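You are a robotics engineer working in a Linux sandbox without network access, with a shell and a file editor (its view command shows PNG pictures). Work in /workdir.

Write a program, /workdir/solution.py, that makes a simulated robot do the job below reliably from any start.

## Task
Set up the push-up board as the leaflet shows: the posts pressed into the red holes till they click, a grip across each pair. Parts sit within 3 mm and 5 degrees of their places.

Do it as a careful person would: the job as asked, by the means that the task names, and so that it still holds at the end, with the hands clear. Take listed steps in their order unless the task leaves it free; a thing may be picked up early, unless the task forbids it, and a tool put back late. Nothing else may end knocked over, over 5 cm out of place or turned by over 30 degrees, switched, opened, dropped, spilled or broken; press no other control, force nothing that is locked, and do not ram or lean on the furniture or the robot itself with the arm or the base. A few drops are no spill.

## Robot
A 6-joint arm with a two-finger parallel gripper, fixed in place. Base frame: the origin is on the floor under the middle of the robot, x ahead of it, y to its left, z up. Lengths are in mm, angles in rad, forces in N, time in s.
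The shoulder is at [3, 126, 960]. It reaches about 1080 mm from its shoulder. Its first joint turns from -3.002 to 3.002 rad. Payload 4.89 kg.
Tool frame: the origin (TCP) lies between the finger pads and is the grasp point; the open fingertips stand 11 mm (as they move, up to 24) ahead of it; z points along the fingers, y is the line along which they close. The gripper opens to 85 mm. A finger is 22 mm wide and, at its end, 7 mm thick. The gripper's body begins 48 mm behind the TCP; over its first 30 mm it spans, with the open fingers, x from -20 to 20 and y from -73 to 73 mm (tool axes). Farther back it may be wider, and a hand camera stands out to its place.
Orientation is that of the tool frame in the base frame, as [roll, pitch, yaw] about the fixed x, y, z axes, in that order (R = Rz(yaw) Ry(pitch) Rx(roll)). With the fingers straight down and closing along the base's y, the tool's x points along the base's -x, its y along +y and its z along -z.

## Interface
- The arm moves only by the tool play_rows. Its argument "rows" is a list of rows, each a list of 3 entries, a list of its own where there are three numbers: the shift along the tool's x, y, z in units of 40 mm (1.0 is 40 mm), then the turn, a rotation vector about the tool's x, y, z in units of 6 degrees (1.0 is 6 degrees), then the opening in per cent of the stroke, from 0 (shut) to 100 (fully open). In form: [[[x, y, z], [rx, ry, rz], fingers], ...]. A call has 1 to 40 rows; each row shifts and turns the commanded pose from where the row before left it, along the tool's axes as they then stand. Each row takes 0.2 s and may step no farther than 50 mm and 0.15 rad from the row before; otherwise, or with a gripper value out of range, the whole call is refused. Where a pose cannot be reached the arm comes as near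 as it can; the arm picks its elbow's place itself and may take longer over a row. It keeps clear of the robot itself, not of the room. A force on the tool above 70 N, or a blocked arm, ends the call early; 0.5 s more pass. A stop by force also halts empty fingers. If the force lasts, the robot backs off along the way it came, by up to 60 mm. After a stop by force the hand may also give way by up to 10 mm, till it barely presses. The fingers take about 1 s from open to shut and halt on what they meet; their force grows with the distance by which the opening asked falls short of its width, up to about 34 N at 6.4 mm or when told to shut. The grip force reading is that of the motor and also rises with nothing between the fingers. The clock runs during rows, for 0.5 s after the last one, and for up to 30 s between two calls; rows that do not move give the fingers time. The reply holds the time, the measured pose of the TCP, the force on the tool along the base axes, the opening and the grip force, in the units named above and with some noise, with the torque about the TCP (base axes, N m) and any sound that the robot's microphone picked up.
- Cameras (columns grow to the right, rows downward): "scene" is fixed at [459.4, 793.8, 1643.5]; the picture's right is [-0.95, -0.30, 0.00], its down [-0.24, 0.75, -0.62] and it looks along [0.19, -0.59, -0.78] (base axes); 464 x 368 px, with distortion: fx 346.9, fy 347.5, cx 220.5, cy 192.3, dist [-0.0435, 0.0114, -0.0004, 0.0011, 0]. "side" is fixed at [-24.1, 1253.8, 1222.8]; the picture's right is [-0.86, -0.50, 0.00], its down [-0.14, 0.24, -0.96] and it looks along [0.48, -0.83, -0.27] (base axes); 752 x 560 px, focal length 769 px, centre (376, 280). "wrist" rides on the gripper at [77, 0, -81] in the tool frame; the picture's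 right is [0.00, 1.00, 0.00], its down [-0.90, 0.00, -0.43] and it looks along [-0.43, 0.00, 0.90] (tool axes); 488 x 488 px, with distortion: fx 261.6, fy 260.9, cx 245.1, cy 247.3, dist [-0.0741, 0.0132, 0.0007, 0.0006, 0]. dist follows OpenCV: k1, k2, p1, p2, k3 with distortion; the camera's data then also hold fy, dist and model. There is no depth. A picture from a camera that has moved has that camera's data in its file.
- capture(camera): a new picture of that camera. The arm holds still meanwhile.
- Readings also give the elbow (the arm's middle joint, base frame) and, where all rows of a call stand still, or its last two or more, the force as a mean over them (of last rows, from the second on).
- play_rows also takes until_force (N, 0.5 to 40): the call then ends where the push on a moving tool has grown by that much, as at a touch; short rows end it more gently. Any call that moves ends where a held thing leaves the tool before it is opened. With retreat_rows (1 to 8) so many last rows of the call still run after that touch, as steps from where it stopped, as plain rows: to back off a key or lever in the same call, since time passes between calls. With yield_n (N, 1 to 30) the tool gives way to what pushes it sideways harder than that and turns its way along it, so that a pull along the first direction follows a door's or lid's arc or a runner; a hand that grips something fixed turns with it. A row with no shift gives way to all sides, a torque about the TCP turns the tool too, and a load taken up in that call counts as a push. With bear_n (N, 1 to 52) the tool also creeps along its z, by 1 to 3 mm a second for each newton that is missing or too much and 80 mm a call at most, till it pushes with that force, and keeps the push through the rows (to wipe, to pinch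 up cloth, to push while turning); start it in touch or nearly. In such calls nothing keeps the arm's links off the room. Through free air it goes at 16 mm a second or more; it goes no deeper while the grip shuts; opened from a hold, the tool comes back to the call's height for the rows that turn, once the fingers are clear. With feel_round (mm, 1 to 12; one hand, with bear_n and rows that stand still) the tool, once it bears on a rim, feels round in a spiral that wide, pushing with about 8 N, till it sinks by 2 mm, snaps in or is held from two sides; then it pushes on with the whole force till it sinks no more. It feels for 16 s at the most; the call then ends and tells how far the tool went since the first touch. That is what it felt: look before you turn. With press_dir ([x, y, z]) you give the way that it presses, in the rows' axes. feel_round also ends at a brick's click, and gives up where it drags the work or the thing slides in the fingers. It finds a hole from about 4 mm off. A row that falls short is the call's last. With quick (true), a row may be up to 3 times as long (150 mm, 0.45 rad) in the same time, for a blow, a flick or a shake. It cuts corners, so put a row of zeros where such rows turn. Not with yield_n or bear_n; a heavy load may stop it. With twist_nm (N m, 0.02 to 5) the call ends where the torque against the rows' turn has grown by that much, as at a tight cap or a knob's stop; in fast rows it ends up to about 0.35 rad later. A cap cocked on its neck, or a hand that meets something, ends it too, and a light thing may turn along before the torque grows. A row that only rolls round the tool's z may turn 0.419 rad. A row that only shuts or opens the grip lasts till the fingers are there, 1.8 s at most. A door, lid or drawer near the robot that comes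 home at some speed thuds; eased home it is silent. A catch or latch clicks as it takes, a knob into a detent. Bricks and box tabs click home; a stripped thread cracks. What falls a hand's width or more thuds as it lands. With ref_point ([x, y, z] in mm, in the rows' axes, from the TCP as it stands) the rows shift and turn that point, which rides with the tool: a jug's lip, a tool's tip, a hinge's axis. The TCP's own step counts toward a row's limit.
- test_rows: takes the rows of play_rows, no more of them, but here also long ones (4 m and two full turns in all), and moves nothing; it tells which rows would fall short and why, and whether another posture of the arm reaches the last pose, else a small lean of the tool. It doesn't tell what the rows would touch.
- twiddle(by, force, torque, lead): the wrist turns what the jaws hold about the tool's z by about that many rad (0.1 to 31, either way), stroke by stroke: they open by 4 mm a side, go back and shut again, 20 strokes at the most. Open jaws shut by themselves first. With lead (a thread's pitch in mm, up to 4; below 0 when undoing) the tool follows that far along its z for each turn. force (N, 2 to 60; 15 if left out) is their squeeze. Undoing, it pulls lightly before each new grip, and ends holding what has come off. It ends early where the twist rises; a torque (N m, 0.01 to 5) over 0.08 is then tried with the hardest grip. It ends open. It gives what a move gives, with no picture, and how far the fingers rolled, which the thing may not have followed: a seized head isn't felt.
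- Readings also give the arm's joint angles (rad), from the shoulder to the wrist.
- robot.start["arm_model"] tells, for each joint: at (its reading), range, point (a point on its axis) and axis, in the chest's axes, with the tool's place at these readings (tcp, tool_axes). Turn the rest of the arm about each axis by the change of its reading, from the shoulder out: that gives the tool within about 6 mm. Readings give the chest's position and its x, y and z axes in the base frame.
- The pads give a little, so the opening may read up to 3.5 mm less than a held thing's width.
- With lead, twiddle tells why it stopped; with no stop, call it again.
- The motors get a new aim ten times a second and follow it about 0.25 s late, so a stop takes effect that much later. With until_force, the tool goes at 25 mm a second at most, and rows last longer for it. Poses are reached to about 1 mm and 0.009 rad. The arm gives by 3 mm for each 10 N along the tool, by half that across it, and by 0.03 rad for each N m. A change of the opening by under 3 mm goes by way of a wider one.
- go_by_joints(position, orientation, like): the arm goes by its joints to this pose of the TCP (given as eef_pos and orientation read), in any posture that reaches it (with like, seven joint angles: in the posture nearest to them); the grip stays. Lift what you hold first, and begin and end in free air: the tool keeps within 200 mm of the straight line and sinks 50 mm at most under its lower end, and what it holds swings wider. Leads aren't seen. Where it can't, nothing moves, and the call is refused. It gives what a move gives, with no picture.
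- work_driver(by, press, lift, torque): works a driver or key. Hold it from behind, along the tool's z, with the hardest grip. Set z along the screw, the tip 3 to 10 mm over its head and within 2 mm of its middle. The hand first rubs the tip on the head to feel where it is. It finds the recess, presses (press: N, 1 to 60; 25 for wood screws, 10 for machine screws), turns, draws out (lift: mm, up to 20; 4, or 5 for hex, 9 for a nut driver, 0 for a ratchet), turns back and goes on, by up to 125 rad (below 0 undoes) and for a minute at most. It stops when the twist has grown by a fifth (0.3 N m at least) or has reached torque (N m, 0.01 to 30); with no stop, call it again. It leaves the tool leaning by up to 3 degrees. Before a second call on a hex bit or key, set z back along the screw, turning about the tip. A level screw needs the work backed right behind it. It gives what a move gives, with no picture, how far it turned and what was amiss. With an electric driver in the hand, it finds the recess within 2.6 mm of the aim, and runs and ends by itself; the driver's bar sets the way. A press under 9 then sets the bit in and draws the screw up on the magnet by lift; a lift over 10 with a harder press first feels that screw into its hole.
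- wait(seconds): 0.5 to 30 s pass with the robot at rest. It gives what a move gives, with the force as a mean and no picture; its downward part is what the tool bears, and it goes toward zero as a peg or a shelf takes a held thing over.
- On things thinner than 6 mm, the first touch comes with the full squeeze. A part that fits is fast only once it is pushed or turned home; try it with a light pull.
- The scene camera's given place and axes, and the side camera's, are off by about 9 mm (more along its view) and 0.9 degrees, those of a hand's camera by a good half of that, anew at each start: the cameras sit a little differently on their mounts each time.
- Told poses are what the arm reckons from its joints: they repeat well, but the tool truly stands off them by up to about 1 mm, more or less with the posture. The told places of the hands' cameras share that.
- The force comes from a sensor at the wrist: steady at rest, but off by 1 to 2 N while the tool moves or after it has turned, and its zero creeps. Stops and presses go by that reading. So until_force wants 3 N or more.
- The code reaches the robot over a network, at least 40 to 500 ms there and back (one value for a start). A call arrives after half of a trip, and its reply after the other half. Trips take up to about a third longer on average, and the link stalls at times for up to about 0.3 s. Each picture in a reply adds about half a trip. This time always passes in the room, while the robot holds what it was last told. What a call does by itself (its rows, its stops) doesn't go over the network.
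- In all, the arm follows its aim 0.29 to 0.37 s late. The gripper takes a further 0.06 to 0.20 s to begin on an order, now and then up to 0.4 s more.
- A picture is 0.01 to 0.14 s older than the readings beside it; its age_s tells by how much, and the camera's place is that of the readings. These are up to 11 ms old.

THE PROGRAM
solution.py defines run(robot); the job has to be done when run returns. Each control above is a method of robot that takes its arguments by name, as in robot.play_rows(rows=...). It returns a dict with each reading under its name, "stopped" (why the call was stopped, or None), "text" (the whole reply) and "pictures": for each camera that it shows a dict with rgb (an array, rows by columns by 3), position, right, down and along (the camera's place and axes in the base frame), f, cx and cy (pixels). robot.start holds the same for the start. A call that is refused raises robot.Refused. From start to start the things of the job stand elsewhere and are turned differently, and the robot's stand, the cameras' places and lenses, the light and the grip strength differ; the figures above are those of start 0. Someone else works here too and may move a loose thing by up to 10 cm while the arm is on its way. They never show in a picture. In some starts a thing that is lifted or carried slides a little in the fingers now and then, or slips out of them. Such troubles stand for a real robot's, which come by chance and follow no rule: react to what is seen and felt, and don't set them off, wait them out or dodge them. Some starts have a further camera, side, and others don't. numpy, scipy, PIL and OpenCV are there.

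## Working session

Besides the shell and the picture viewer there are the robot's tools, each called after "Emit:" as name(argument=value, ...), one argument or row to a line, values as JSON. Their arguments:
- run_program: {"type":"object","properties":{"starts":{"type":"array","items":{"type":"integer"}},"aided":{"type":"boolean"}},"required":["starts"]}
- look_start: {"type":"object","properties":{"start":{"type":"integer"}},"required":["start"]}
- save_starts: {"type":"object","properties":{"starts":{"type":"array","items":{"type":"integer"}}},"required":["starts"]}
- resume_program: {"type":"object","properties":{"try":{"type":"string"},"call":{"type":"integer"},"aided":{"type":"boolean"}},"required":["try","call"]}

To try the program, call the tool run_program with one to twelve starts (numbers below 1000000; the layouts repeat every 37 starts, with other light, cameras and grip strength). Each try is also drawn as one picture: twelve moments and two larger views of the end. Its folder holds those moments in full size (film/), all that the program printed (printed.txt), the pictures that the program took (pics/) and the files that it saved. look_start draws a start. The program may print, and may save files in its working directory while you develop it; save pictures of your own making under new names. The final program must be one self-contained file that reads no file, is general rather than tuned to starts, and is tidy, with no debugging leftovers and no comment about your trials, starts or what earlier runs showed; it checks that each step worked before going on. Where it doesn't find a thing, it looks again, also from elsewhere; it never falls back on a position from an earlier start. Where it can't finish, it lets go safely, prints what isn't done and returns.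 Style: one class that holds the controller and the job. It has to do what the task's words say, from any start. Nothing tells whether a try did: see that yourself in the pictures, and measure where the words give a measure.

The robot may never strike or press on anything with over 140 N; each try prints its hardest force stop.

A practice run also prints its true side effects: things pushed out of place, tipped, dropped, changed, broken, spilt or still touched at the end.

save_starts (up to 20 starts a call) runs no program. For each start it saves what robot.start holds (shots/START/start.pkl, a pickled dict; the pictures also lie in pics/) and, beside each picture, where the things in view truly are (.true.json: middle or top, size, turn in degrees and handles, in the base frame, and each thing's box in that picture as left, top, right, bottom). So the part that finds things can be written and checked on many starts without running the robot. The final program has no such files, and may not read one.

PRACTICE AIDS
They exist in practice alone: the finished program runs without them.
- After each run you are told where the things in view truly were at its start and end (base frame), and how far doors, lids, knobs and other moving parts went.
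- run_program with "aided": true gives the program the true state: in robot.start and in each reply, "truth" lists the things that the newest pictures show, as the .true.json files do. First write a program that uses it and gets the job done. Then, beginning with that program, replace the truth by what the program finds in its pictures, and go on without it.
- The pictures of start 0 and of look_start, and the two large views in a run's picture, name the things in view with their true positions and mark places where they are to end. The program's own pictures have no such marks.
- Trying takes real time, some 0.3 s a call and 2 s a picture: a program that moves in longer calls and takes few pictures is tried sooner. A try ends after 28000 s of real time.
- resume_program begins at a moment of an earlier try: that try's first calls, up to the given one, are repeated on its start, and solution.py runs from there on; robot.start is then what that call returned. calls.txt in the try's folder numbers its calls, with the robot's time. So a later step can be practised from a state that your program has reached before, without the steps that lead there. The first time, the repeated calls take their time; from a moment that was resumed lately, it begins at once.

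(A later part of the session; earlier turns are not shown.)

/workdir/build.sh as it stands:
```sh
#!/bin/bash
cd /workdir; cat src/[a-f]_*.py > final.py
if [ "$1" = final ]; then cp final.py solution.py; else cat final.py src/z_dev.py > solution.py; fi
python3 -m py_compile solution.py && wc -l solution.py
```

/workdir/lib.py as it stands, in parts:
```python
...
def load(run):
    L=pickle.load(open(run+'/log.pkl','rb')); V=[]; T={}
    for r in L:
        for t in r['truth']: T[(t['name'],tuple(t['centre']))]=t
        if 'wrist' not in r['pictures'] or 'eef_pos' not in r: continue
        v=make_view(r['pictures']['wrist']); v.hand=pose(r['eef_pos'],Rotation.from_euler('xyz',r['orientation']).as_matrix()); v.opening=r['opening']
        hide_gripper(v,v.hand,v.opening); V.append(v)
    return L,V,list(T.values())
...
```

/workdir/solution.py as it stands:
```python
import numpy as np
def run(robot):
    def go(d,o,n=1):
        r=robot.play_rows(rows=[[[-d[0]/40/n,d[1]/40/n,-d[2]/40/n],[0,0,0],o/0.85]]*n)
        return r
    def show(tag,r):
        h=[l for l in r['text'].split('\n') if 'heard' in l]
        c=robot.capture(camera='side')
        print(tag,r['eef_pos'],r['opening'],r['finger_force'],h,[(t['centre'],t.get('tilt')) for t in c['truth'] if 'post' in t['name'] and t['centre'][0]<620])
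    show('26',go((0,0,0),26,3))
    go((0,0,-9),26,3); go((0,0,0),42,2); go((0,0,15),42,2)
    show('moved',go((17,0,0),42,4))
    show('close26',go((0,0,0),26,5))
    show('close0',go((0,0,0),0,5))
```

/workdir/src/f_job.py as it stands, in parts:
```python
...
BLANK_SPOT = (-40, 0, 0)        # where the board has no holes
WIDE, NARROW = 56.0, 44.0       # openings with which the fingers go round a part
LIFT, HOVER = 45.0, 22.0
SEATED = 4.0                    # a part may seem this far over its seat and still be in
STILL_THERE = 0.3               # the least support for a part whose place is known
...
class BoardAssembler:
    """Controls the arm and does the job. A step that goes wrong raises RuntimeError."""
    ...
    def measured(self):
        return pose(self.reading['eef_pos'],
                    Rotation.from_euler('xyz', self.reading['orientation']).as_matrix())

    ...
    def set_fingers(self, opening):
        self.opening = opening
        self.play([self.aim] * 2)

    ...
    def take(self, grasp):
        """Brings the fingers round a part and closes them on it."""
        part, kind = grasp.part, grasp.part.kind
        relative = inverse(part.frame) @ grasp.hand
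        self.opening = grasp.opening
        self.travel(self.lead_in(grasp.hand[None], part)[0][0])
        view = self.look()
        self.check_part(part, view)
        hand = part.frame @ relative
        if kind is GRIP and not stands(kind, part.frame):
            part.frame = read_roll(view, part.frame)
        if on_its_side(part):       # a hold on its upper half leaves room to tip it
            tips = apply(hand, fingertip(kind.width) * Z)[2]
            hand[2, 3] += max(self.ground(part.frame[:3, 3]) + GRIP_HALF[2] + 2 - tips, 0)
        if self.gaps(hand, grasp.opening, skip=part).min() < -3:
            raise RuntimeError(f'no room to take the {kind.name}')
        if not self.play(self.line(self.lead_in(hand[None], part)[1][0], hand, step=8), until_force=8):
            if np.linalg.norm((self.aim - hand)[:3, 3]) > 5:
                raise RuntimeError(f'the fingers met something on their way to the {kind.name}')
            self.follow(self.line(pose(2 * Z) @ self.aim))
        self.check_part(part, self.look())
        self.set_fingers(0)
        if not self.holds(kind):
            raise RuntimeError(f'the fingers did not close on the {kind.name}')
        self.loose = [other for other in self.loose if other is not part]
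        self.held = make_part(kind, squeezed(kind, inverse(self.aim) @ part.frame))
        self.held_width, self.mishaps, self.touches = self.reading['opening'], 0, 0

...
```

```bash
cd /workdir && cat src/e_parts.py; cat summ.py; cat lib.py; cat src/z_dev.py
```

```text
# ---------------------------------------------------------------- the parts

def post_outline():
    angles = np.arange(12) * np.pi / 6
    return np.concatenate([circle(height * Z, radius, angles)[0] for height, radius in
                           ((0, 13.5), (21, 20.5), (SHOULDER, 17.5), (POST_LENGTH, 10))])


# Of each kind: the long axis; a rounded box and balls that cover it; the spins about its seat's
# axis in which it fits and how deep it sinks there; a patch of it with its colour; the scores of a
# likely and of a sure find; and its holds with their costs, as (shift up, cost) where it stands
# and as (shift along it, fingertips' depth under its axis, cost) where it lies.
POST = SimpleNamespace(
    name='post', edges=post_edges, axis=Z, middle=POST_LENGTH / 2 * Z, hold=52 * Z,
    width=POST_WIDTH, outline=post_outline(), half=25 * Z, rounding=19.0,
    balls=np.array([(0, 0, 11, 13), (0, 0, 24, 19), (0, 0, 42, 18), (0, 0, 62, 18), (0, 0, 79, 10)]),
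    spins=np.arange(24) * np.pi / 12, depth=PEG_LENGTH, force=12.0,
    colour='grey', patch=box_corners((-7, -7, 34), (7, 7, 66)), likely=0.3, sure=0.45,
    standing_holds=[(0, 0), (8, 12), (20, 45)], lying_holds=[(0, 12, 0), (9, 12, 9), (0, 4, 50)])
GRIP = SimpleNamespace(
    name='grip', edges=grip_edges, axis=X, middle=np.zeros(3), hold=np.zeros(3),
    width=GRIP_WIDTH, outline=box_corners(-GRIP_HALF - 1, GRIP_HALF + 1), half=GRIP_HALF, rounding=0.0,
    balls=np.array([(x, 0, 0, 21) for x in np.linspace(-60, 60, 7)]),
    spins=np.array([0, np.pi]), depth=POST_LENGTH - SHOULDER, force=8.0,
    colour='red', patch=box_corners((-15, -5, -5), (15, 5, 5)), likely=0.35, sure=0.6,
    standing_holds=[(50, 0)],
    lying_holds=[(shift, depth, abs(shift) + cost) for shift in (0, 22, -22, 58, -58)
                 for depth, cost in ((12, 0), (0, 50), (-8.5, 100))])


def make_part(kind, frame, score=1.0):
    return SimpleNamespace(kind=kind, frame=frame, score=score)


def leaflet_steps():
    """The leaflet's steps in order, each with its part's place in the board's frame."""
    steps = []
    for name, (far, near) in (('left', RINGS[0:2]), ('right', RINGS[6:8])):
        posts = [SimpleNamespace(name=f'{row} {name} post', kind=POST, seat=pose(ring - PEG_LENGTH * Z),
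                                 needs=[], done=False, tries=0)
                 for row, ring in (('far', far), ('near', near))]
        top = (far + near) / 2 + (SHOULDER - PEG_LENGTH + GRIP_HALF[2]) * Z
        steps += posts + [SimpleNamespace(name=f'{name} grip', kind=GRIP, seat=pose(top),
                                          needs=posts, done=False, tries=0)]
    return steps


def middle_of(kind, frame):
    return apply(frame, kind.middle)


def outline_of(part):
    return apply(part.frame, part.kind.outline)


def stands(kind, frame):
    return abs(frame[2, :3] @ kind.axis) > 0.75


def on_its_side(part):
    return part.kind is GRIP and part.frame[2, 2] < 0.9 and abs(part.frame[2, 0]) < 0.4


def overlap(part, other):
    centres = apply(inverse(other.frame) @ part.frame, part.kind.balls[:, :3]) - other.kind.middle
    return (box_distance(centres, other.kind.half) < other.kind.rounding + 0.6 * part.kind.balls[:, 3]).any()


def lying(kind, height, count=24, tilt=0.0):
    """Poses of a part that lies on a level, turned every way, its middle over the origin."""
    if kind is GRIP:
        rest = pose(GRIP_HALF[2] * Z) @ turn(Y, tilt)
    else:
        rest = pose(17.5 * Z) @ turn(Y, POST_LYING_TILT + tilt) @ pose(-POST.middle)
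    return [pose(height * Z, angle * Z) @ rest for angle in np.arange(count) * 2 * np.pi / count]


def resting(kind, in_hand):
    """Poses in which a part held like this can be left on a level at the origin.

    A grip whose sockets don't face down is left on an edge, so that it tips a quarter turn onward.
    """
    level = lying(kind, 0, 12)
    if kind is POST:
        return level + [rest @ turn(Z, np.pi) for rest in level] + [turn(Z, spin) for spin in kind.spins]
    if abs(in_hand[1, 2]) < 0.7 and in_hand[2, 2] < 0.3:
        return level
    roll = TIPPING if abs(in_hand[1, 2]) > 0.7 else TIPPING + np.pi / 2
    rise = GRIP_HALF[2] * (np.cos(TIPPING) + np.sin(TIPPING) - 1) + 4
    return [pose(rise * Z) @ rest @ turn(X, side * roll) for rest in level for side in (1, -1)]


def grasps(kind, frame):
    """Poses of the hand that hold the part, and a cost for leaning or for a less secure hold."""
    axis, spot = frame[:3, :3] @ kind.axis, apply(frame, kind.hold)
    hands, costs = [], []
    if stands(kind, frame):
        up = axis * np.sign(axis[2])
        across = unit(np.cross(up, X))
        centre = pose(spot, np.c_[np.cross(across, up), across, up])
        leans = np.radians([0, 12, -12, 22, -22, 30, -30, 37, 44, 51])
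        for spin, lean, (height, cost) in product(POST.spins, leans, kind.standing_holds):
            hands.append(centre @ pose(height * Z, spin * Z) @ turn(Y, -lean) @ DOWN)
            costs.append(30 * abs(lean) + cost)
    else:
        across = unit(np.cross(Z, axis))
        bed = pose(spot, np.c_[axis, across, np.cross(axis, across)])
        leans = np.radians(np.arange(-60, 61, 7.5))
        for spin, lean, (shift, depth, cost) in product((0, np.pi), leans, kind.lying_holds):
            back = fingertip(kind.width) + (11 * abs(np.sin(lean)) - depth) / np.cos(lean)
            hands.append(bed @ pose(shift * X, spin * Z) @ turn(Y, -lean) @ DOWN @ pose(-back * Z))
            costs.append(30 * abs(lean) + cost)
    return np.array(hands), np.array(costs)


def squeezed(kind, frame):
    """A part's pose in the tool frame once the fingers have squared it and centred it."""
    axis = unit(frame[:3, :3] @ kind.axis * [1, 0, 1])
    if kind is POST:
        square = pose(rotation=np.c_[np.cross(Y, axis), Y, axis])
    else:
        square = pose(rotation=np.c_[axis, Y, np.cross(axis, Y)])
        square = square @ turn(X, np.pi / 2 * np.round(np.arctan2(-frame[1, 2], frame[1, 1]) / (np.pi / 2)))
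    return pose(apply(frame, kind.hold) * [1, 0, 1]) @ square @ pose(-kind.hold)


def best_fit(views, kind, roughs, spread, about=None):
    """The part at the best of the fits that begin at these rough poses."""
    fits = [fit_pose(views, kind.edges, rough, spread,
                     pose(middle_of(kind, rough)) if about is None else about, (7, 5, 4, 3, 2, 2, 1.5))
            for rough in roughs]
    return max((make_part(kind, fit, support(views, kind.edges, fit, kind.axis)[0]) for fit in fits),
               key=lambda part: part.score)


def locate(views, kind, rough, reach=0, free=False):
    """Refines a loose part's pose, also from up to `reach` along its length.

    Unless free, the part stays at about its height and slope.
    """
    tilt = 0.2 if free else 0.01
    upright = kind is POST and stands(kind, rough)
    spread = [5, 5, 6 if free else 1.5, tilt, tilt, 0.0 if upright else 0.15]
    slides = [0] if upright and not free else range(-reach, reach + 1, 6)
    return best_fit(views, kind, [rough @ pose(slide * kind.axis) for slide in slides], spread)


def locate_held(view, kind, expected):
    """A part in the fingers: as expected or sunk straight down, or else slid and swung in any way."""
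    down = -view.hand[2, :3]
    pads = view.hand @ pose(12 * Z, np.arctan2(down[0], down[2]) * Y)
    part = inverse(pads) @ view.hand @ expected
    drops = np.outer(range(0, 31, 6), Z)
    seen = best_fit([view], kind, [pads @ pose(drop + side * Y) @ part for drop in drops for side in (-1, 1)],
                    [0, 1, 3, 0.015, 0.06, 0.015], pads)
    frame = fit_pose([view], kind.edges, seen.frame, [1, 1, 1, 0.015, 0.03, 0.015], pads, (2, 1.5))
    seen = make_part(kind, frame, support([view], kind.edges, frame, kind.axis)[0])
    if seen.score > kind.sure:
        return seen
    slides = np.r_[drops, np.outer((6, -6, 12, -12), X)]
    swings = (0, 0.15, -0.15, 0.3, -0.3, 0.5, -0.5, 0.7, -0.7)
    roughs = [pads @ turn(Y, swing) @ pose(slide) @ part for slide, swing in product(slides, swings)]
    slid = best_fit([view], kind, roughs, [3, 1, 3, 0.06, 0.06, 0.015], pads)
    return slid if slid.score > seen.score + 0.1 else seen


def read_roll(view, frame):
    """A lying grip's pose, rolled as the tops of its end blocks show: plain, grooved or with sockets."""
    rolls = [frame @ turn(X, angle) for angle in np.arange(4) * np.pi / 2]
    frame = max(rolls, key=lambda rolled: rolled[2, 2])
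    tone = np.log(cv2.GaussianBlur(view.rgb.astype(np.float32).mean(2), (0, 0), 0.5) + 10)

    def mean_tones(rows):
        """The mean of the rows of points that show, on either end block."""
        spots = project(view, apply(frame, np.r_[rows, rows * [-1, 1, 1]] + GRIP_HALF[2] * Z))
        shown = sample(view.free, spots, cv2.INTER_NEAREST).all(1)
        return sample(tone, spots)[shown].sum(0) / max(shown.sum(), 1)

    angles = np.linspace(0, 2 * np.pi, 24)
    hole, rim = mean_tones(np.stack([circle(55 * X, radius, angles)[0] for radius in (7, 12.5)], 1))
    if rim - hole > 0.25:
        return frame @ turn(X, np.pi)
    profile = mean_tones(level_grid((42, 69, -8, 8.1), 0.0, 0.5))
    groove = np.minimum(profile[:-16], profile[16:]) - profile[8:-8]
    if groove.max() > 0.2:      # it lies off the middle, toward the cap
        return frame @ turn(X, np.copysign(np.pi / 2, len(groove) // 2 - groove.argmax()))
    return frame


def recognise(views, kind, rough):
    """The part that may be at this rough pose; its score is 0 where the colour is wrong."""
    def coloured(frame):
        return colour_share(views, kind.colour, apply(frame, kind.patch)).filled(0).mean() > 0.65

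    if not coloured(rough):
        return make_part(kind, rough, 0.0)
    part = locate(views, kind, locate(views, kind, rough, 12 if kind is GRIP else 6).frame)
    if 0.15 < part.score < kind.sure + 0.1:
        askew = locate(views, kind, locate(views, kind, part.frame, 6, free=True).frame, free=True)
        part = askew if askew.score > part.score + 0.15 else part
    return part if coloured(part.frame) else make_part(kind, rough, 0.0)
import sys,glob,re
def sc(L,k): 
    v=[float(re.search(r' s(\d\.\d\d)',l).group(1)) for l in L if l.startswith(k)]; return f'{min(v):.2f}' if v else '-'
for d in sorted(sum([glob.glob(f'runs/{a}*') for a in sys.argv[1:]],[])):
    try: L=open(d+'/dev.txt').read().split('\n')
    except Exception: continue
    off=[max(abs(float(x)) for x in l.split('off [')[1].rstrip(']').split()) for l in L if l.startswith('check_seated')]
    print('==',d[5:],sum('done True' in l for l in L),'done',sum('snap' in l for l in L),'snaps; min held',sc(L,'check_held'),'part',sc(L,'check_part'),'seated',sc(L,'check_seated'),'off',max(off+[0]),L[-2][:9])
    last=''
    for i,l in enumerate(L):
        if l.startswith('  #'): last=l
        if l.startswith('!!'): print('   ',last.split(' F[')[0].strip()[:50],l[:150].replace('; the commanded pose is now the measured one',''))
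        elif l.startswith('  #'):
            m=re.search('thud|reach|blocked|above|knock|bear_n',l)
            if m: print('   ',l.split(' F[')[0].strip()[:90],m.group(0))
        elif l.startswith(('Traceback','  File','ValueError','TypeError','resting','is_fast')): print('   ',l[:150])
import pickle, glob, time, json
for f in ('a_head','b_geo','c_vision','d_arm','e_parts','f_job'): exec(open(f'/workdir/src/{f}.py').read())
np.set_printoptions(suppress=True,linewidth=200)
def load(run):
    L=pickle.load(open(run+'/log.pkl','rb')); V=[]; T={}
    for r in L:
        for t in r['truth']: T[(t['name'],tuple(t['centre']))]=t
        if 'wrist' not in r['pictures'] or 'eef_pos' not in r: continue
        v=make_view(r['pictures']['wrist']); v.hand=pose(r['eef_pos'],Rotation.from_euler('xyz',r['orientation']).as_matrix()); v.opening=r['opening']
        hide_gripper(v,v.hand,v.opening); V.append(v)
    return L,V,list(T.values())
def draw(v,items,s=2,crop=None,g=0.7):
    im=(255*(v.rgb[...,::-1]/255.)**g).astype(np.uint8); im=cv2.resize(im,None,fx=s,fy=s,interpolation=cv2.INTER_CUBIC)
    m=cv2.resize(v.free,None,fx=s,fy=s,interpolation=cv2.INTER_NEAREST); cv2.drawContours(im,cv2.findContours(m,cv2.RETR_LIST,cv2.CHAIN_APPROX_NONE)[0],-1,(255,0,255),1)
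    for e,T in items:
        p,_=e(apply(inverse(T),v.pose[:3,3]))
        for u in project(v,apply(T,p)): cv2.circle(im,tuple(np.rint((u+.5)*s-.5).astype(int).tolist()),1,(0,255,0),-1)
    if crop is not None:
        x,y,w,h=[int(k*s) for k in crop]; im=np.pad(im,((600,600),(600,600),(0,0)))[y+600:y+h+600,x+600:x+w+600]
    return im
def setup(run):
    L,V,T=load(run)
    b=max([spot_board(v,764) for v in V],key=lambda s:s[1])[0]
    c,b=calibrate(V[1:],b)
    for v in V: v.pose=v.told@c
    return V,T,b,c
def pic(f):
    p=json.load(open(f[:-4]+'.json')); p['rgb']=cv2.imread(f)[...,::-1]; return make_view(p)
MOUNT=pose((77,0,-81.2),(-0.3487,-0.3487,1.5417))
def looks(run):
    run=glob.glob(f'/workdir/runs/{run}')[0]
    R=pickle.load(open(run+'/rec.pkl','rb')); fs=sorted(glob.glob(run+'/pics/*_wrist.png'))[1:]
    assert len(R)==len(fs),(len(R),len(fs))
    V={}
    for r,f in zip(R,fs):
        v=pic(f); v.hand=r['hand']; v.pose=r['pose']; v.r=SimpleNamespace(**r); hide_gripper(v,v.hand,r['opening']); V[r['n']]=v
    return V
KIND={'post':POST,'grip':GRIP}
def tile(ims,cols,out='v/a.png'):
    ims=ims+[np.zeros_like(ims[0])]*(-len(ims)%cols)
    cv2.imwrite(out,np.vstack([np.hstack(ims[i:i+cols]) for i in range(0,len(ims),cols)]))
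def job_at(v,start=0):
    """An assembler in the state of a recorded look."""
    st=pickle.load(open(f'/workdir/shots/{start}/start.pkl','rb'))
    J=BoardAssembler(SimpleNamespace(start=st,Refused=KeyError)); r=v.r
    J.board,J.leaflet,J.rack,J.table_limits=r.board,r.leaflet,r.rack,r.limits
    J.loose=[make_part(KIND[k],f) for k,f in r.loose]
    for s,d in zip(J.steps,r.done): s.done=d
    J.held=r.held and make_part(KIND[r.held[0]],r.held[1]); J.aim=v.hand; J.opening=r.opening
    return J
def truth(layout):
    T={}
    for f in glob.glob(f'/workdir/shots/{layout%37}/**/*.true.json',recursive=True):
        d=json.load(open(f)); d=d['things'] if isinstance(d,dict) else d
        for t in d:
            if 'centre' in t: T[(t['name'],tuple(np.round(t['centre'])))]=t
    return list(T.values())
def survey_views(run,n=7):
    """The first survey's views with the calibration of the run, and the state after it."""
    V=list(looks(run).values()); last=next(v for v in V if v.r.loose)
    for v in V[:n]: v.pose=v.hand@inverse(last.hand)@last.pose
    return V[:n],last
RUNS10=[f'010_start{s}' for s in (0,1,2,3,4,5,7,8,9,10,12,13)]

# ---- dev only
import time as _t, traceback as _tb, pickle as _pk
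np.set_printoptions(suppress=True, linewidth=220, precision=2)
_log=open('dev.txt','w'); _rec=[]
def _say(*a): print(*a,file=_log,flush=True)
_STD=('time','eef_pos','orientation','ft_force','moment','opening','finger_force','joint angles','elbow','chest position','chest axes',"joints allow a turn about the tool's z of",'mean force')
def _pp(T): return f"{T[:3,3].round(1)} rv{np.degrees(rotation_vector(T)).round(1)}"
class _Proxy:
    def __init__(s,r): s.r=r; s.start=r.start; s.Refused=r.Refused; s.n=0; s.truth={}; s.np=0
    def __getattr__(s,name):
        def f(**k):
            r=getattr(s.r,name)(**k); s.n+=1
            if name=='capture':
                now={(t['name'][-4:],)+tuple(int(x) for x in t['centre'])+(int(t['tilt']),):t for t in r.get('truth',[]) if 'tilt' in t}
                new=[k for k in now if k not in s.truth]; s.truth.update(now)
                _say(f'  #{s.n} capture',new or '')
            else:
                ex=[x[:170] for x in r['text'].split('\n') if x.split(':')[0] not in _STD]
                _say(f"  #{s.n} t{r['time']} n{len(k.get('rows',[]))} {({a:b for a,b in k.items() if a!='rows'}) or ''} {r['eef_pos']} F{r['ft_force']} w{r['opening']} g{r['finger_force']}",*ex)
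            return r
        return f
def _wrap(name,after=None):
    f=getattr(BoardAssembler,name)
    def g(self,*a,**k):
        t=_t.process_time()
        try: r=f(self,*a,**k)
        except RuntimeError as e:
            e=str(e).split(';')[0].replace('the force on the tool changed by as much as was asked','FORCE')
            if name in ('work_on','inspect','withdraw'): _say(f'!! {a[0].name if a else name}: {e}', _part(_last['loc']) if 'loc' in _last and ('seen' in str(e) or 'sit' in str(e)) else '')
            raise
        except Exception:
            if name in ('work_on','inspect','withdraw'): _say('!!',_tb.format_exc())
            raise
        if after: _say(f'{name} [{_t.process_time()-t:.1f}s]',after(self,r,*a))
        return r
    setattr(BoardAssembler,name,g)
def _part(p): return f"{p.kind.name} {middle_of(p.kind,p.frame).round(1)} ax{(p.frame[:3,:3]@p.kind.axis).round(2)} s{p.score:.2f}"
_last={}
_sup=support
def support(*a):
    r=_sup(*a); _last[a[1].__name__]=r; return r
_loc=locate
def locate(*a,**k):
    r=_loc(*a,**k); _last['loc']=r; return r
_wrap('map_room',lambda s,r,*a:f"board {_pp(s.board)} leaflet {apply(s.leaflet,[96.5,0,0]).round()} lim {np.array(s.table_limits).round()} corr {s.correction[:3,3].round(1)}")
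_wrap('find_parts',lambda s,r,*a:' | '.join(_part(p) for p in s.loose))
_wrap('check_part',lambda s,r,p,v:_part(_last['loc']))
_wrap('check_seated',lambda s,r,st:_part(_last['loc'])+f" off {(middle_of(st.kind,_last['loc'].frame)-middle_of(st.kind,s.board@st.seat)).round(1)}")
_wrap('check_board',lambda s,r,v:f"d{(apply(r,apply(inverse(s.board),v.hand[:3,3]))-v.hand[:3,3]).round(1)} {np.array(_last['board_edges'])}")
_wrap('check_held',lambda s,r,v:f"{_part(s.held)}")
_wrap('choose_grasp',lambda s,r,st:f"{_part(r.part)} cost {r.cost:.0f} open {r.opening} pointing {r.hand[:3,2].round(2)}")
_wrap('take',lambda s,r,g:f"held {_part(s.held)}")
_wrap('route',lambda s,r,*a:' '.join(str(c[:3,3].round()) for c in r) if s.held else len(r))
_wrap('resting_hand',lambda s,r,*a:_pp(r))
_wrap('is_fast',lambda s,r:r)
_wrap('line_up',lambda s,r,st:f"home {r[:3,3].round(1)}")
_wrap('work_on',lambda s,r,st:f"=== {st.name} done {st.done}")
_wrap('inspect'); _wrap('withdraw')
_look=BoardAssembler.look
def _l(self):
    v=_look(self)
    _rec.append(dict(n=self.robot.n,opening=self.reading['opening'],hand=v.hand,pose=v.pose,board=self.board,held=self.held and (self.held.kind.name,self.held.frame.copy()),loose=[(p.kind.name,p.frame) for p in self.loose],done=[x.done for x in self.steps],leaflet=self.leaflet,rack=self.rack,limits=self.table_limits))
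    return v
BoardAssembler.look=_l
def run(robot):
    try: BoardAssembler(_Proxy(robot)).run()
    except Exception: _say(_tb.format_exc()); print(_tb.format_exc()[-600:])
    _pk.dump(_rec,open('rec.pkl','wb')); _say('cpu',_t.process_time())
_rr=read_roll
def read_roll(v,f):
    r=_rr(v,f)
    if r[2,2]<0.8: _say('roll',r[:3,2].round(2))
    return r
```

```bash
cd /workdir && python3 - <<'E'
p='src/f_job.py'; s=open(p).read()
s=s.replace("""WIDE, NARROW = 56.0, 44.0       # openings with which the fingers go round a part
""","""WIDE, NARROW = 56.0, 44.0       # openings with which the fingers go round a part
SQUEEZE = 24.0                  # an opening that holds either part with the full force
""")
s=s.replace("self.set_fingers(0)","self.set_fingers(SQUEEZE)")
open(p,'w').write(s)
E
./build.sh; awk 'length>110' final.py; python3 -m pyflakes final.py 2>&1 | head; ls runs | tail -20; python3 summ.py 029_start310 | head -30
```

```text
1733 solution.py
python3.13: No module named pyflakes
022_start466
022_start468
023_start446
023_start473
023_start474
029_start310
029_start501
029_start513
029_start552
029_start555
029_start565
029_start570
029_start572
029_start575
029_start583
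029_start589
029_start592
030_start501
031_start501
032_start501
== 029_start310 4 done 3 snaps; min held 0.43 part 0.62 seated 0.64 off 2.2 cpu 1834.
    #37 t92.2 n8 {'until_force': 6} [541.0, 470.0, 825 !! near left post: the post has slid in the fingers 
    #52 capture !! left grip: the grip is not where it was seen grip [ 782.4 -137.4  757. ] ax[ 1.   -0.06 -0.01] s0.08
    #76 t162.4 n3 {'until_force': 6} [782.8, -59.3, 79 !! left grip: the grip slipped out of the fingers 
    #82 t172.4 n8 {'until_force': 6} [699.7, -3.2, 830 !! left grip: the grip slipped out of the fingers 
    #130 t286.3 n2  [489.0, 345.1, 791.4] !! far right post: no place to set the post down 
    #133 capture !! far right post: no place to set the post down 
    #136 capture !! far right post: no place to set the post down 
    #139 capture !! far right post: no place to set the post down 
    #141 t415.6 n3  [489.5, 345.4, 851.5] !! far right post: no place to set the post down 
    #143 t447.8 n3  [489.3, 345.3, 866.2] !! far right post: no place to set the post down 
    #168 t528.0 n2  [491.2, 342.9, 791.9] !! far right post: no place to set the post down 
    #171 capture !! far right post: no place to set the post down 
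    #174 capture !! far right post: no place to set the post down 
    #177 capture !! far right post: no place to set the post down 
    #179 t657.2 n3  [491.1, 342.6, 851.1] !! far right post: no place to set the post down 
    resting_hand [8.1s] [588.5 250.3 817.7] rv[  23.5 -178.2    0. ]
```

Emit:
run_program(
  starts=[310,501],
)

```text
start 310: the program ran to its end; ended at 281 s after 133 calls; force stops 0; side effects: none; picture: runs/033_start310/film.png
truly, at the start (base frame, mm): handle grip middle [560.0, -166.0, 757.0], turned 28.0 degrees; handle grip middle [790.0, -138.0, 757.0], turned -3.0 degrees; handle post middle [454.0, 576.0, 784.0], turned 138.0 degrees; handle post middle [474.0, 264.0, 784.0], turned -125.0 degrees; handle post middle [490.0, 345.0, 784.0], turned -16.0 degrees; handle post middle [479.0, 424.0, 784.0], turned -142.0 degrees; push-up board middle [630.0, 250.0, 752.0], turned -90.0 degrees; leaflet middle [850.0, 277.0, 873.0], turned -89.0 degrees
truly, at the end (base frame, mm): handle grip middle [628.0, 6.0, 836.0], turned 0.0 degrees; handle grip middle [629.0, 493.0, 836.0], turned 0.0 degrees; handle post middle [684.0, 493.0, 790.0], turned 120.0 degrees; handle post middle [574.0, 7.0, 790.0], turned -157.0 degrees; handle post middle [684.0, 7.0, 790.0], turned -61.0 degrees; handle post middle [574.0, 493.0, 790.0], turned -157.0 degrees; push-up board middle [629.0, 250.0, 752.0], turned -90.0 degrees; leaflet middle [850.0, 277.0, 873.0], turned -89.0 degrees
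truly, parts that move: light switch rocker turns from -7 (shut) to 7 (open) degrees: 7 at the start, 7 to 7 on the way, 7 at the end
far left post: the post has slid in the fingers
right grip: the grip slipped out of the fingers
the board is set up

start 501: the program ran to its end; ended at 425 s after 187 calls; force stops 0; side effects: none; picture: runs/033_start501/film.png
truly, at the start (base frame, mm): handle grip middle [885.0, -190.0, 757.0], turned -45.0 degrees; handle grip middle [617.0, -174.0, 757.0], turned 96.0 degrees; handle post middle [522.0, 574.0, 784.0], turned -80.0 degrees; handle post middle [535.0, 212.0, 784.0], turned 146.0 degrees; handle post middle [525.0, 419.0, 784.0], turned -165.0 degrees; handle post middle [848.0, 466.0, 784.0], turned 49.0 degrees
truly, at the end (base frame, mm): handle grip middle [680.0, 442.0, 836.0], turned 0.0 degrees; handle grip middle [679.0, -43.0, 836.0], turned 180.0 degrees; handle post middle [735.0, 443.0, 790.0], turned -95.0 degrees; handle post middle [624.0, -43.0, 790.0], turned 116.0 degrees; handle post middle [625.0, 443.0, 790.0], turned -165.0 degrees; handle post middle [734.0, -43.0, 790.0], turned -8.0 degrees; push-up board middle [679.0, 200.0, 752.0], turned -90.0 degrees; leaflet middle [920.0, 153.0, 873.0], turned -81.0 degrees
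truly, parts that move: light switch rocker turns from -7 (shut) to 7 (open) degrees: 7 at the start, 7 to 7 on the way, 7 at the end
far right post: the post slipped out of the fingers
right grip: the grip slipped out of the fingers
right grip: the grip did not go home
the board is set up
```

```bash
cd /workdir && python3 summ.py 033; awk -v a="#80 " -v b="#131 " 'index($0,a){p=1} p{print} index($0,b){exit}' runs/029_start310/dev.txt | grep -v '^  #.*n[0-9]' | cut -c1-260; sed -n 78,125p runs/029_start310/calls.txt | cut -c1-100
```

```text
== 033_start310 6 done 4 snaps; min held 0.47 part 0.63 seated 0.65 off 2.5 cpu 30.88
    #21 t56.8 n8 {'until_force': 6} [526.8, 549.0, 823 !! far left post: the post has slid in the fingers 
    #115 t248.2 n2 {'until_force': 6} [559.9, -165.1,  !! right grip: the grip slipped out of the fingers 
== 033_start501 6 done 4 snaps; min held 0.46 part 0.56 seated 0.63 off 1.3 cpu 50.60
    #75 t187.4 n8 {'until_force': 6} [826.5, 423.0, 84 !! far right post: the post slipped out of the fingers 
    #136 t326.3 n5 {'until_force': 6} [619.3, -174.8,  !! right grip: the grip slipped out of the fingers 
    #169 t395.0 n4 {'until_force': 6} [682.4, -42.9, 8 !! right grip: the grip did not go home 
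    #179 t411.2 n3 {'bear_n': 10, 'feel_round': 4, 'press_dir': [-0.003999989333341867, 0.0015 bear_n
!! left grip: the grip slipped out of the fingers 
  #87 capture 
route [0.0s] 1
  #89 capture 
route [0.0s] 1
  #91 capture 
route [0.0s] 1
  #93 capture 
route [0.0s] 1
  #95 capture 
route [0.0s] 1
  #97 capture 
route [0.0s] 1
  #99 capture 
route [0.0s] 1
  #101 capture 
map_room [4.4s] board [628.7 250.3 764.6] rv[0. 0. 0.] leaflet [850. 274. 741.] lim [ 429. -402.  652.] corr [ 5.1  5.5 -4.6]
find_parts [11.8s] grip [ 558.9 -165.   757.9] ax[ 0.89  0.46 -0.  ] s0.84 | grip [706.4  -7.7 781. ] ax[ 0.99 -0.11 -0.02] s0.78 | post [489.  344.9 783.5] ax[0.   0.01 1.  ] s0.72 | post [472.6 264.6 783.2] ax[0.01 0.   1.  ] s0.58
choose_grasp [0.6s] grip [ 558.9 -165.   757.9] ax[ 0.89  0.46 -0.  ] s0.84 cost 5 open 56.0 pointing [-0. -0. -1.]
route [0.0s] 1
  #103 capture 
check_part [0.1s] grip [ 559.5 -164.8  756.6] ax[0.89 0.46 0.  ] s0.84
  #105 capture 
check_part [0.1s] grip [ 559.4 -164.9  757.4] ax[ 0.89  0.46 -0.01] s0.69
take [0.2s] held grip [0.7 0.  9.3] ax[-1.    0.    0.01] s1.00
route [0.3s] [ 560. -164.  844.] [541.  33. 844.] [541.  33. 814.] [629. 493. 883.]
  #118 capture 
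check_held [0.3s] grip [ 0.8  0.7 13.7] ax[-1.   -0.    0.01] s0.68
check_board [0.0s] d[ 0.4  0.2 -0. ] [ 0.9 88. ]
  #120 capture 
check_held [0.3s] grip [ 1.   0.7 13.5] ax[-1.   -0.    0.01] s0.76
check_board [0.0s] d[0.6 0.2 0.1] [ 0.9 87. ]
line_up [1.3s] home [630.  492.7 851.2]
  #125 capture 
check_board [0.0s] d[ 0.6  0.  -0.1] [  0.9 113. ]
check_seated [0.1s] grip [628.8 493.7 836.6] ax[ 1.   -0.01 -0.  ] s0.76 off [ 0.3  0.7 -1. ]
work_on [18.8s] === left grip done True
choose_grasp [3.0s] post [489.  344.9 783.5] ax[0.   0.01 1.  ] s0.72 cost 0 open 56.0 pointing [-0.   -0.01 -1.  ]
route [0.1s] 3
  #127 capture 
check_part [0.0s] post [489.2 345.3 783.4] ax[0. 0. 1.] s0.72
  #129 capture 
check_part [0.0s] post [489.7 345.7 783. ] ax[-0.  0.  1.] s0.69
take [0.2s] held post [-0.9  0.   8.4] ax[ 0.01  0.   -1.  ] s1.00
!! far right post: no place to set the post down 
78 164.7 s play_rows
79 164.7 s capture
80 166.6 s play_rows
81 170.4 s play_rows
82 172.4 s play_rows
83 173.3 s play_rows
84 175.0 s play_rows
85 176.2 s play_rows
86 177.7 s play_rows
87 177.7 s capture
88 179.7 s play_rows
89 179.8 s capture
90 182.0 s play_rows
91 182.1 s capture
92 184.4 s play_rows
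93 184.5 s capture
94 186.5 s play_rows
95 186.6 s capture
96 188.1 s play_rows
97 188.2 s capture
98 190.8 s play_rows
99 190.9 s capture
100 196.3 s play_rows
101 196.4 s capture
102 216.2 s play_rows
103 216.3 s capture
104 221.1 s play_rows
105 221.1 s capture
106 223.0 s play_rows
107 224.8 s play_rows
108 228.1 s play_rows
109 233.3 s play_rows
110 237.6 s play_rows
111 241.1 s play_rows
112 245.0 s play_rows
113 249.2 s play_rows
114 254.3 s play_rows
115 259.3 s play_rows
116 264.6 s play_rows
117 266.1 s play_rows
118 266.2 s capture
119 267.5 s play_rows
120 267.6 s capture
121 269.1 s play_rows
122 271.4 s play_rows
123 273.0 s play_rows
124 274.5 s play_rows
125 274.6 s capture
```

```bash
cd /workdir && ./build.sh && cat >> solution.py <<'E'

_init=BoardAssembler.__init__
def _i(self,robot):
    st=_pk.load(open('/workdir/shots/310/start.pkl','rb'))
    now=robot.start
    robot.start=st
    _init(self,robot)
    self.reading=now; self.aim=self.measured(); self.opening=now['opening']
    for s in self.steps[:3]: s.done=True
BoardAssembler.__init__=_i
E
python3 -m py_compile solution.py
```

```text
1733 solution.py
```

Emit:
resume_program(
  try="029_start310",
  call=125,
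)

```text
start 310: the program ran to its end; ended at 477 s after 93 calls; force stops 0; side effects: none; picture: runs/034_start310/film.png
truly, at the start (base frame, mm): handle grip middle [560.0, -166.0, 757.0], turned 28.0 degrees; handle grip middle [790.0, -138.0, 757.0], turned -3.0 degrees; handle post middle [454.0, 576.0, 784.0], turned 138.0 degrees; handle post middle [474.0, 264.0, 784.0], turned -125.0 degrees; handle post middle [490.0, 345.0, 784.0], turned -16.0 degrees; handle post middle [479.0, 424.0, 784.0], turned -142.0 degrees; push-up board middle [630.0, 250.0, 752.0], turned -90.0 degrees; leaflet middle [850.0, 277.0, 873.0], turned -89.0 degrees
truly, at the end (base frame, mm): handle grip middle [629.0, 493.0, 836.0], turned 0.0 degrees; handle grip middle [629.0, 7.0, 836.0], turned 0.0 degrees; handle post middle [684.0, 493.0, 790.0], turned 123.0 degrees; handle post middle [574.0, 7.0, 790.0], turned -139.0 degrees; handle post middle [684.0, 7.0, 790.0], turned -62.0 degrees; handle post middle [574.0, 493.0, 790.0], turned -161.0 degrees; push-up board middle [629.0, 250.0, 752.0], turned -90.0 degrees; leaflet middle [850.0, 277.0, 873.0], turned -89.0 degrees
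truly, parts that move: light switch rocker turns from -7 (shut) to 7 (open) degrees: 7 at the start, 7 to 7 on the way, 7 at the end
far right post: the grip was halted on its way
far right post: the post has slid in the fingers
the board is set up
```

```bash
cd /workdir && ./build.sh; grep -v '^  #.*capture\|^route\|^check_board' runs/034_start310/dev.txt | cut -c1-200 | sed -n 1,60p
```

```text
1733 solution.py
  #1 t279.1 n18  [581.0, -77.9, 1071.1] F[0.0, 0.1, -0.5] w85.1 g0.1
  #3 t281.4 n7  [569.5, 191.6, 997.2] F[0.1, 0.2, -0.9] w85.1 g0.1
  #5 t283.9 n8  [529.6, 391.7, 999.6] F[-0.5, -1.0, 0.1] w85.1 g0.1
  #7 t286.1 n6  [599.0, 591.5, 1049.5] F[0.4, -0.2, -0.4] w85.1 g0.0
map_room [3.5s] board [629.6 246.9 760.3] rv[ 0.  0. -0.] leaflet [851. 274. 736.] lim [ 430. -405.  649.] corr [ 2.   5.3 -0.3]
  #9 t291.2 n4  [723.9, 562.2, 970.1] F[-1.4, -0.5, 0.1] w85.1 g0.1
  #11 t293.9 n9  [569.1, 547.9, 975.4] F[-4.2, 0.3, -1.1] w85.1 g0.1
  #13 t298.7 n19  [801.1, -153.1, 970.5] F[1.5, 0.5, -0.4] w85.1 g0.1
map_room [4.9s] board [629.3 247.5 761. ] rv[0. 0. 0.] leaflet [850. 272. 737.] lim [ 429. -404.  650.] corr [ 2.3  5.  -0.9]
find_parts [10.9s] grip [707.4 -10.2 777.3] ax[ 0.99 -0.11 -0.02] s0.74 | post [489.7 342.2 779.9] ax[0.01 0.01 1.  ] s0.61 | post [473.3 262.1 780.3] ax[ 0.01 -0.    1.  ] s0.59
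choose_grasp [0.3s] grip [707.4 -10.2 777.3] ax[ 0.99 -0.11 -0.02] s0.74 cost 12 open 56.0 pointing [-0.02  0.   -1.  ]
  #15 t316.8 n6  [708.6, -10.2, 859.5] F[0.0, -0.1, -0.3] w56.3 g0.2
check_part [0.1s] grip [707.6 -10.6 777. ] ax[ 0.99 -0.11 -0.03] s0.79
  #17 t320.6 n9 {'until_force': 8} [707.4, -10.8, 787.9] F[-0.3, 0.2, 0.3] w56.3 g0.2
check_part [0.1s] grip [707.6 -10.8 777.8] ax[ 0.99 -0.11 -0.03] s0.72
  #19 t322.5 n2  [707.5, -10.8, 788.0] F[0.1, 0.6, 0.4] w33.9 g30.5
take [0.2s] held grip [-0.4  0.  10.2] ax[-1.  0.  0.] s1.00
resting_hand [0.0s] [588.9 247.5 788.3] rv[  0.  179.8   0. ]
  #20 t323.9 n2 {'until_force': 6} [707.2, -10.8, 800.4] F[-0.3, 0.2, -1.3] w33.9 g30.2
  #21 t327.9 n8 {'until_force': 6} [674.9, 61.1, 808.2] F[0.4, -0.3, -1.0] w33.9 g30.9
  #22 t331.8 n8 {'until_force': 6} [642.4, 131.9, 802.3] F[0.8, -1.0, 3.2] w33.9 g30.3
  #23 t334.0 n8 {'until_force': 6} [630.7, 159.2, 802.2] F[-0.4, 1.0, 2.3] w33.9 g30.5 stopped in row 4: the force on the tool changed by as much as was asked; the commanded pose now lies on the row's
!! far right post: the grip was halted on its way 
  #24 t334.9 n1  [630.6, 158.9, 802.1] F[-0.6, 0.2, 2.7] w33.9 g30.7
  #25 t336.2 n3  [631.2, 159.1, 815.5] F[-0.9, 0.4, -0.8] w33.9 g30.7
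check_held [0.3s] grip [-0.4 -2.  23.1] ax[-1.   -0.    0.01] s0.72
resting_hand [0.0s] [588.7 247.5 801.1] rv[  0.  179.3   0. ]
  #27 t337.6 n1 {'until_force': 6} [631.1, 159.2, 815.9] F[0.3, -0.2, -0.8] w33.9 g30.6
  #28 t341.4 n8 {'until_force': 6} [596.2, 229.5, 814.5] F[0.4, -0.1, -0.1] w33.9 g30.2
  #29 t343.1 n2 {'until_force': 6} [588.5, 247.2, 823.1] F[-0.2, 0.5, -1.3] w33.9 g30.5
  #30 t345.3 n12 {'until_force': 4} [588.4, 247.1, 807.1] F[0.1, 0.1, 0.6] w33.9 g30.6 stopped in row 8: the force on the tool changed by as much as was asked; the commanded pose now lies on the row's
  #31 t346.8 n2  [588.3, 247.1, 807.2] F[-0.2, 0.3, 0.3] w44.0 g0.0
  #32 t348.3 n4  [588.1, 247.0, 858.7] F[-0.3, 0.0, 0.0] w44.0 g0.0
choose_grasp [0.8s] post [489.7 342.2 779.9] ax[0.01 0.01 1.  ] s0.61 cost 0 open 56.0 pointing [-0.01 -0.01 -1.  ]
  #33 t351.5 n8  [489.8, 342.7, 858.4] F[1.6, 0.4, 0.5] w56.0 g0.0
check_part [0.0s] post [491.3 343.5 780. ] ax[0. 0. 1.] s0.70
  #35 t355.2 n10 {'until_force': 8} [491.3, 343.3, 787.7] F[-0.5, 0.0, 0.2] w56.0 g0.1
check_part [0.0s] post [492.  343.7 779.5] ax[-0. -0.  1.] s0.66
  #37 t357.1 n2  [491.2, 343.4, 788.0] F[-0.4, 0.2, 0.3] w37.1 g35.2
take [0.2s] held post [-1.   0.   8.5] ax[ 0.01  0.   -1.  ] s1.00
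  #38 t358.6 n2 {'until_force': 6} [491.1, 343.0, 797.9] F[-0.2, 0.0, -0.1] w36.5 g17.4
  #39 t362.9 n8 {'until_force': 6} [568.9, 341.0, 825.6] F[-0.7, 0.1, -0.2] w36.0 g34.8
!! far right post: the post has slid in the fingers 
  #40 t363.8 n1  [568.7, 341.1, 825.6] F[-0.8, 0.4, -0.3] w36.0 g34.2
  #41 t365.1 n3  [568.9, 341.2, 841.0] F[-0.5, 0.1, -0.4] w36.0 g34.3
check_held [0.1s] post [-0.9 -2.1 19.2] ax[-0.03  0.01 -1.  ] s0.56
  #43 t366.9 n1 {'until_force': 6} [568.8, 341.3, 833.5] F[-0.1, -0.1, 0.2] w36.0 g34.8
  #44 t370.6 n8 {'until_force': 6} [644.4, 333.7, 833.1] F[-0.7, -0.3, -0.9] w36.0 g34.7
  #45 t374.2 n8 {'until_force': 6} [711.0, 327.1, 835.1] F[-0.6, 0.2, -0.4] w36.0 g34.9
  #46 t377.5 n8 {'until_force': 6} [706.4, 278.5, 834.5] F[0.7, 0.1, -0.3] w36.0 g34.8
  #47 t381.8 n8 {'until_force': 6} [699.6, 200.5, 833.5] F[-0.6, 0.0, -0.3] w36.0 g34.8
  #48 t385.6 n8 {'until_force': 6} [692.5, 123.6, 833.7] F[-0.4, 0.3, -0.2] w36.0 g35.2
  #49 t389.4 n8 {'until_force': 6} [685.4, 45.7, 833.2] F[-0.7, -0.5, -0.7] w36.0 g34.6
  #50 t392.6 n7 {'until_force': 6} [681.8, 6.9, 844.9] F[0.1, 0.0, -0.8] w36.0 g34.8
check_held [0.1s] post [-0.9 -2.2 19.2] ax[-0.03  0.01 -1.  ] s0.66
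line_up [0.7s] home [683.5   7.  806. ]
  #52 t393.9 n2  [683.9, 7.2, 829.1] F[0.3, -0.3, 0.1] w36.0 g34.7
  #53 t396.5 n8 {'until_force': 12.0} [683.9, 6.7, 804.0] F[0.4, -0.6, 1.0] w36.0 g34.9 heard: snap stopped in row 8: the force on the tool changed by as much as was asked; the commanded pose now lies
  #54 t398.0 n2  [683.2, 7.5, 804.0] F[-0.2, -0.4, 0.3] w43.5 g0.0
  #55 t399.7 n5  [682.2, 6.6, 862.6] F[0.3, -0.2, -0.4] w43.5 g0.0
```

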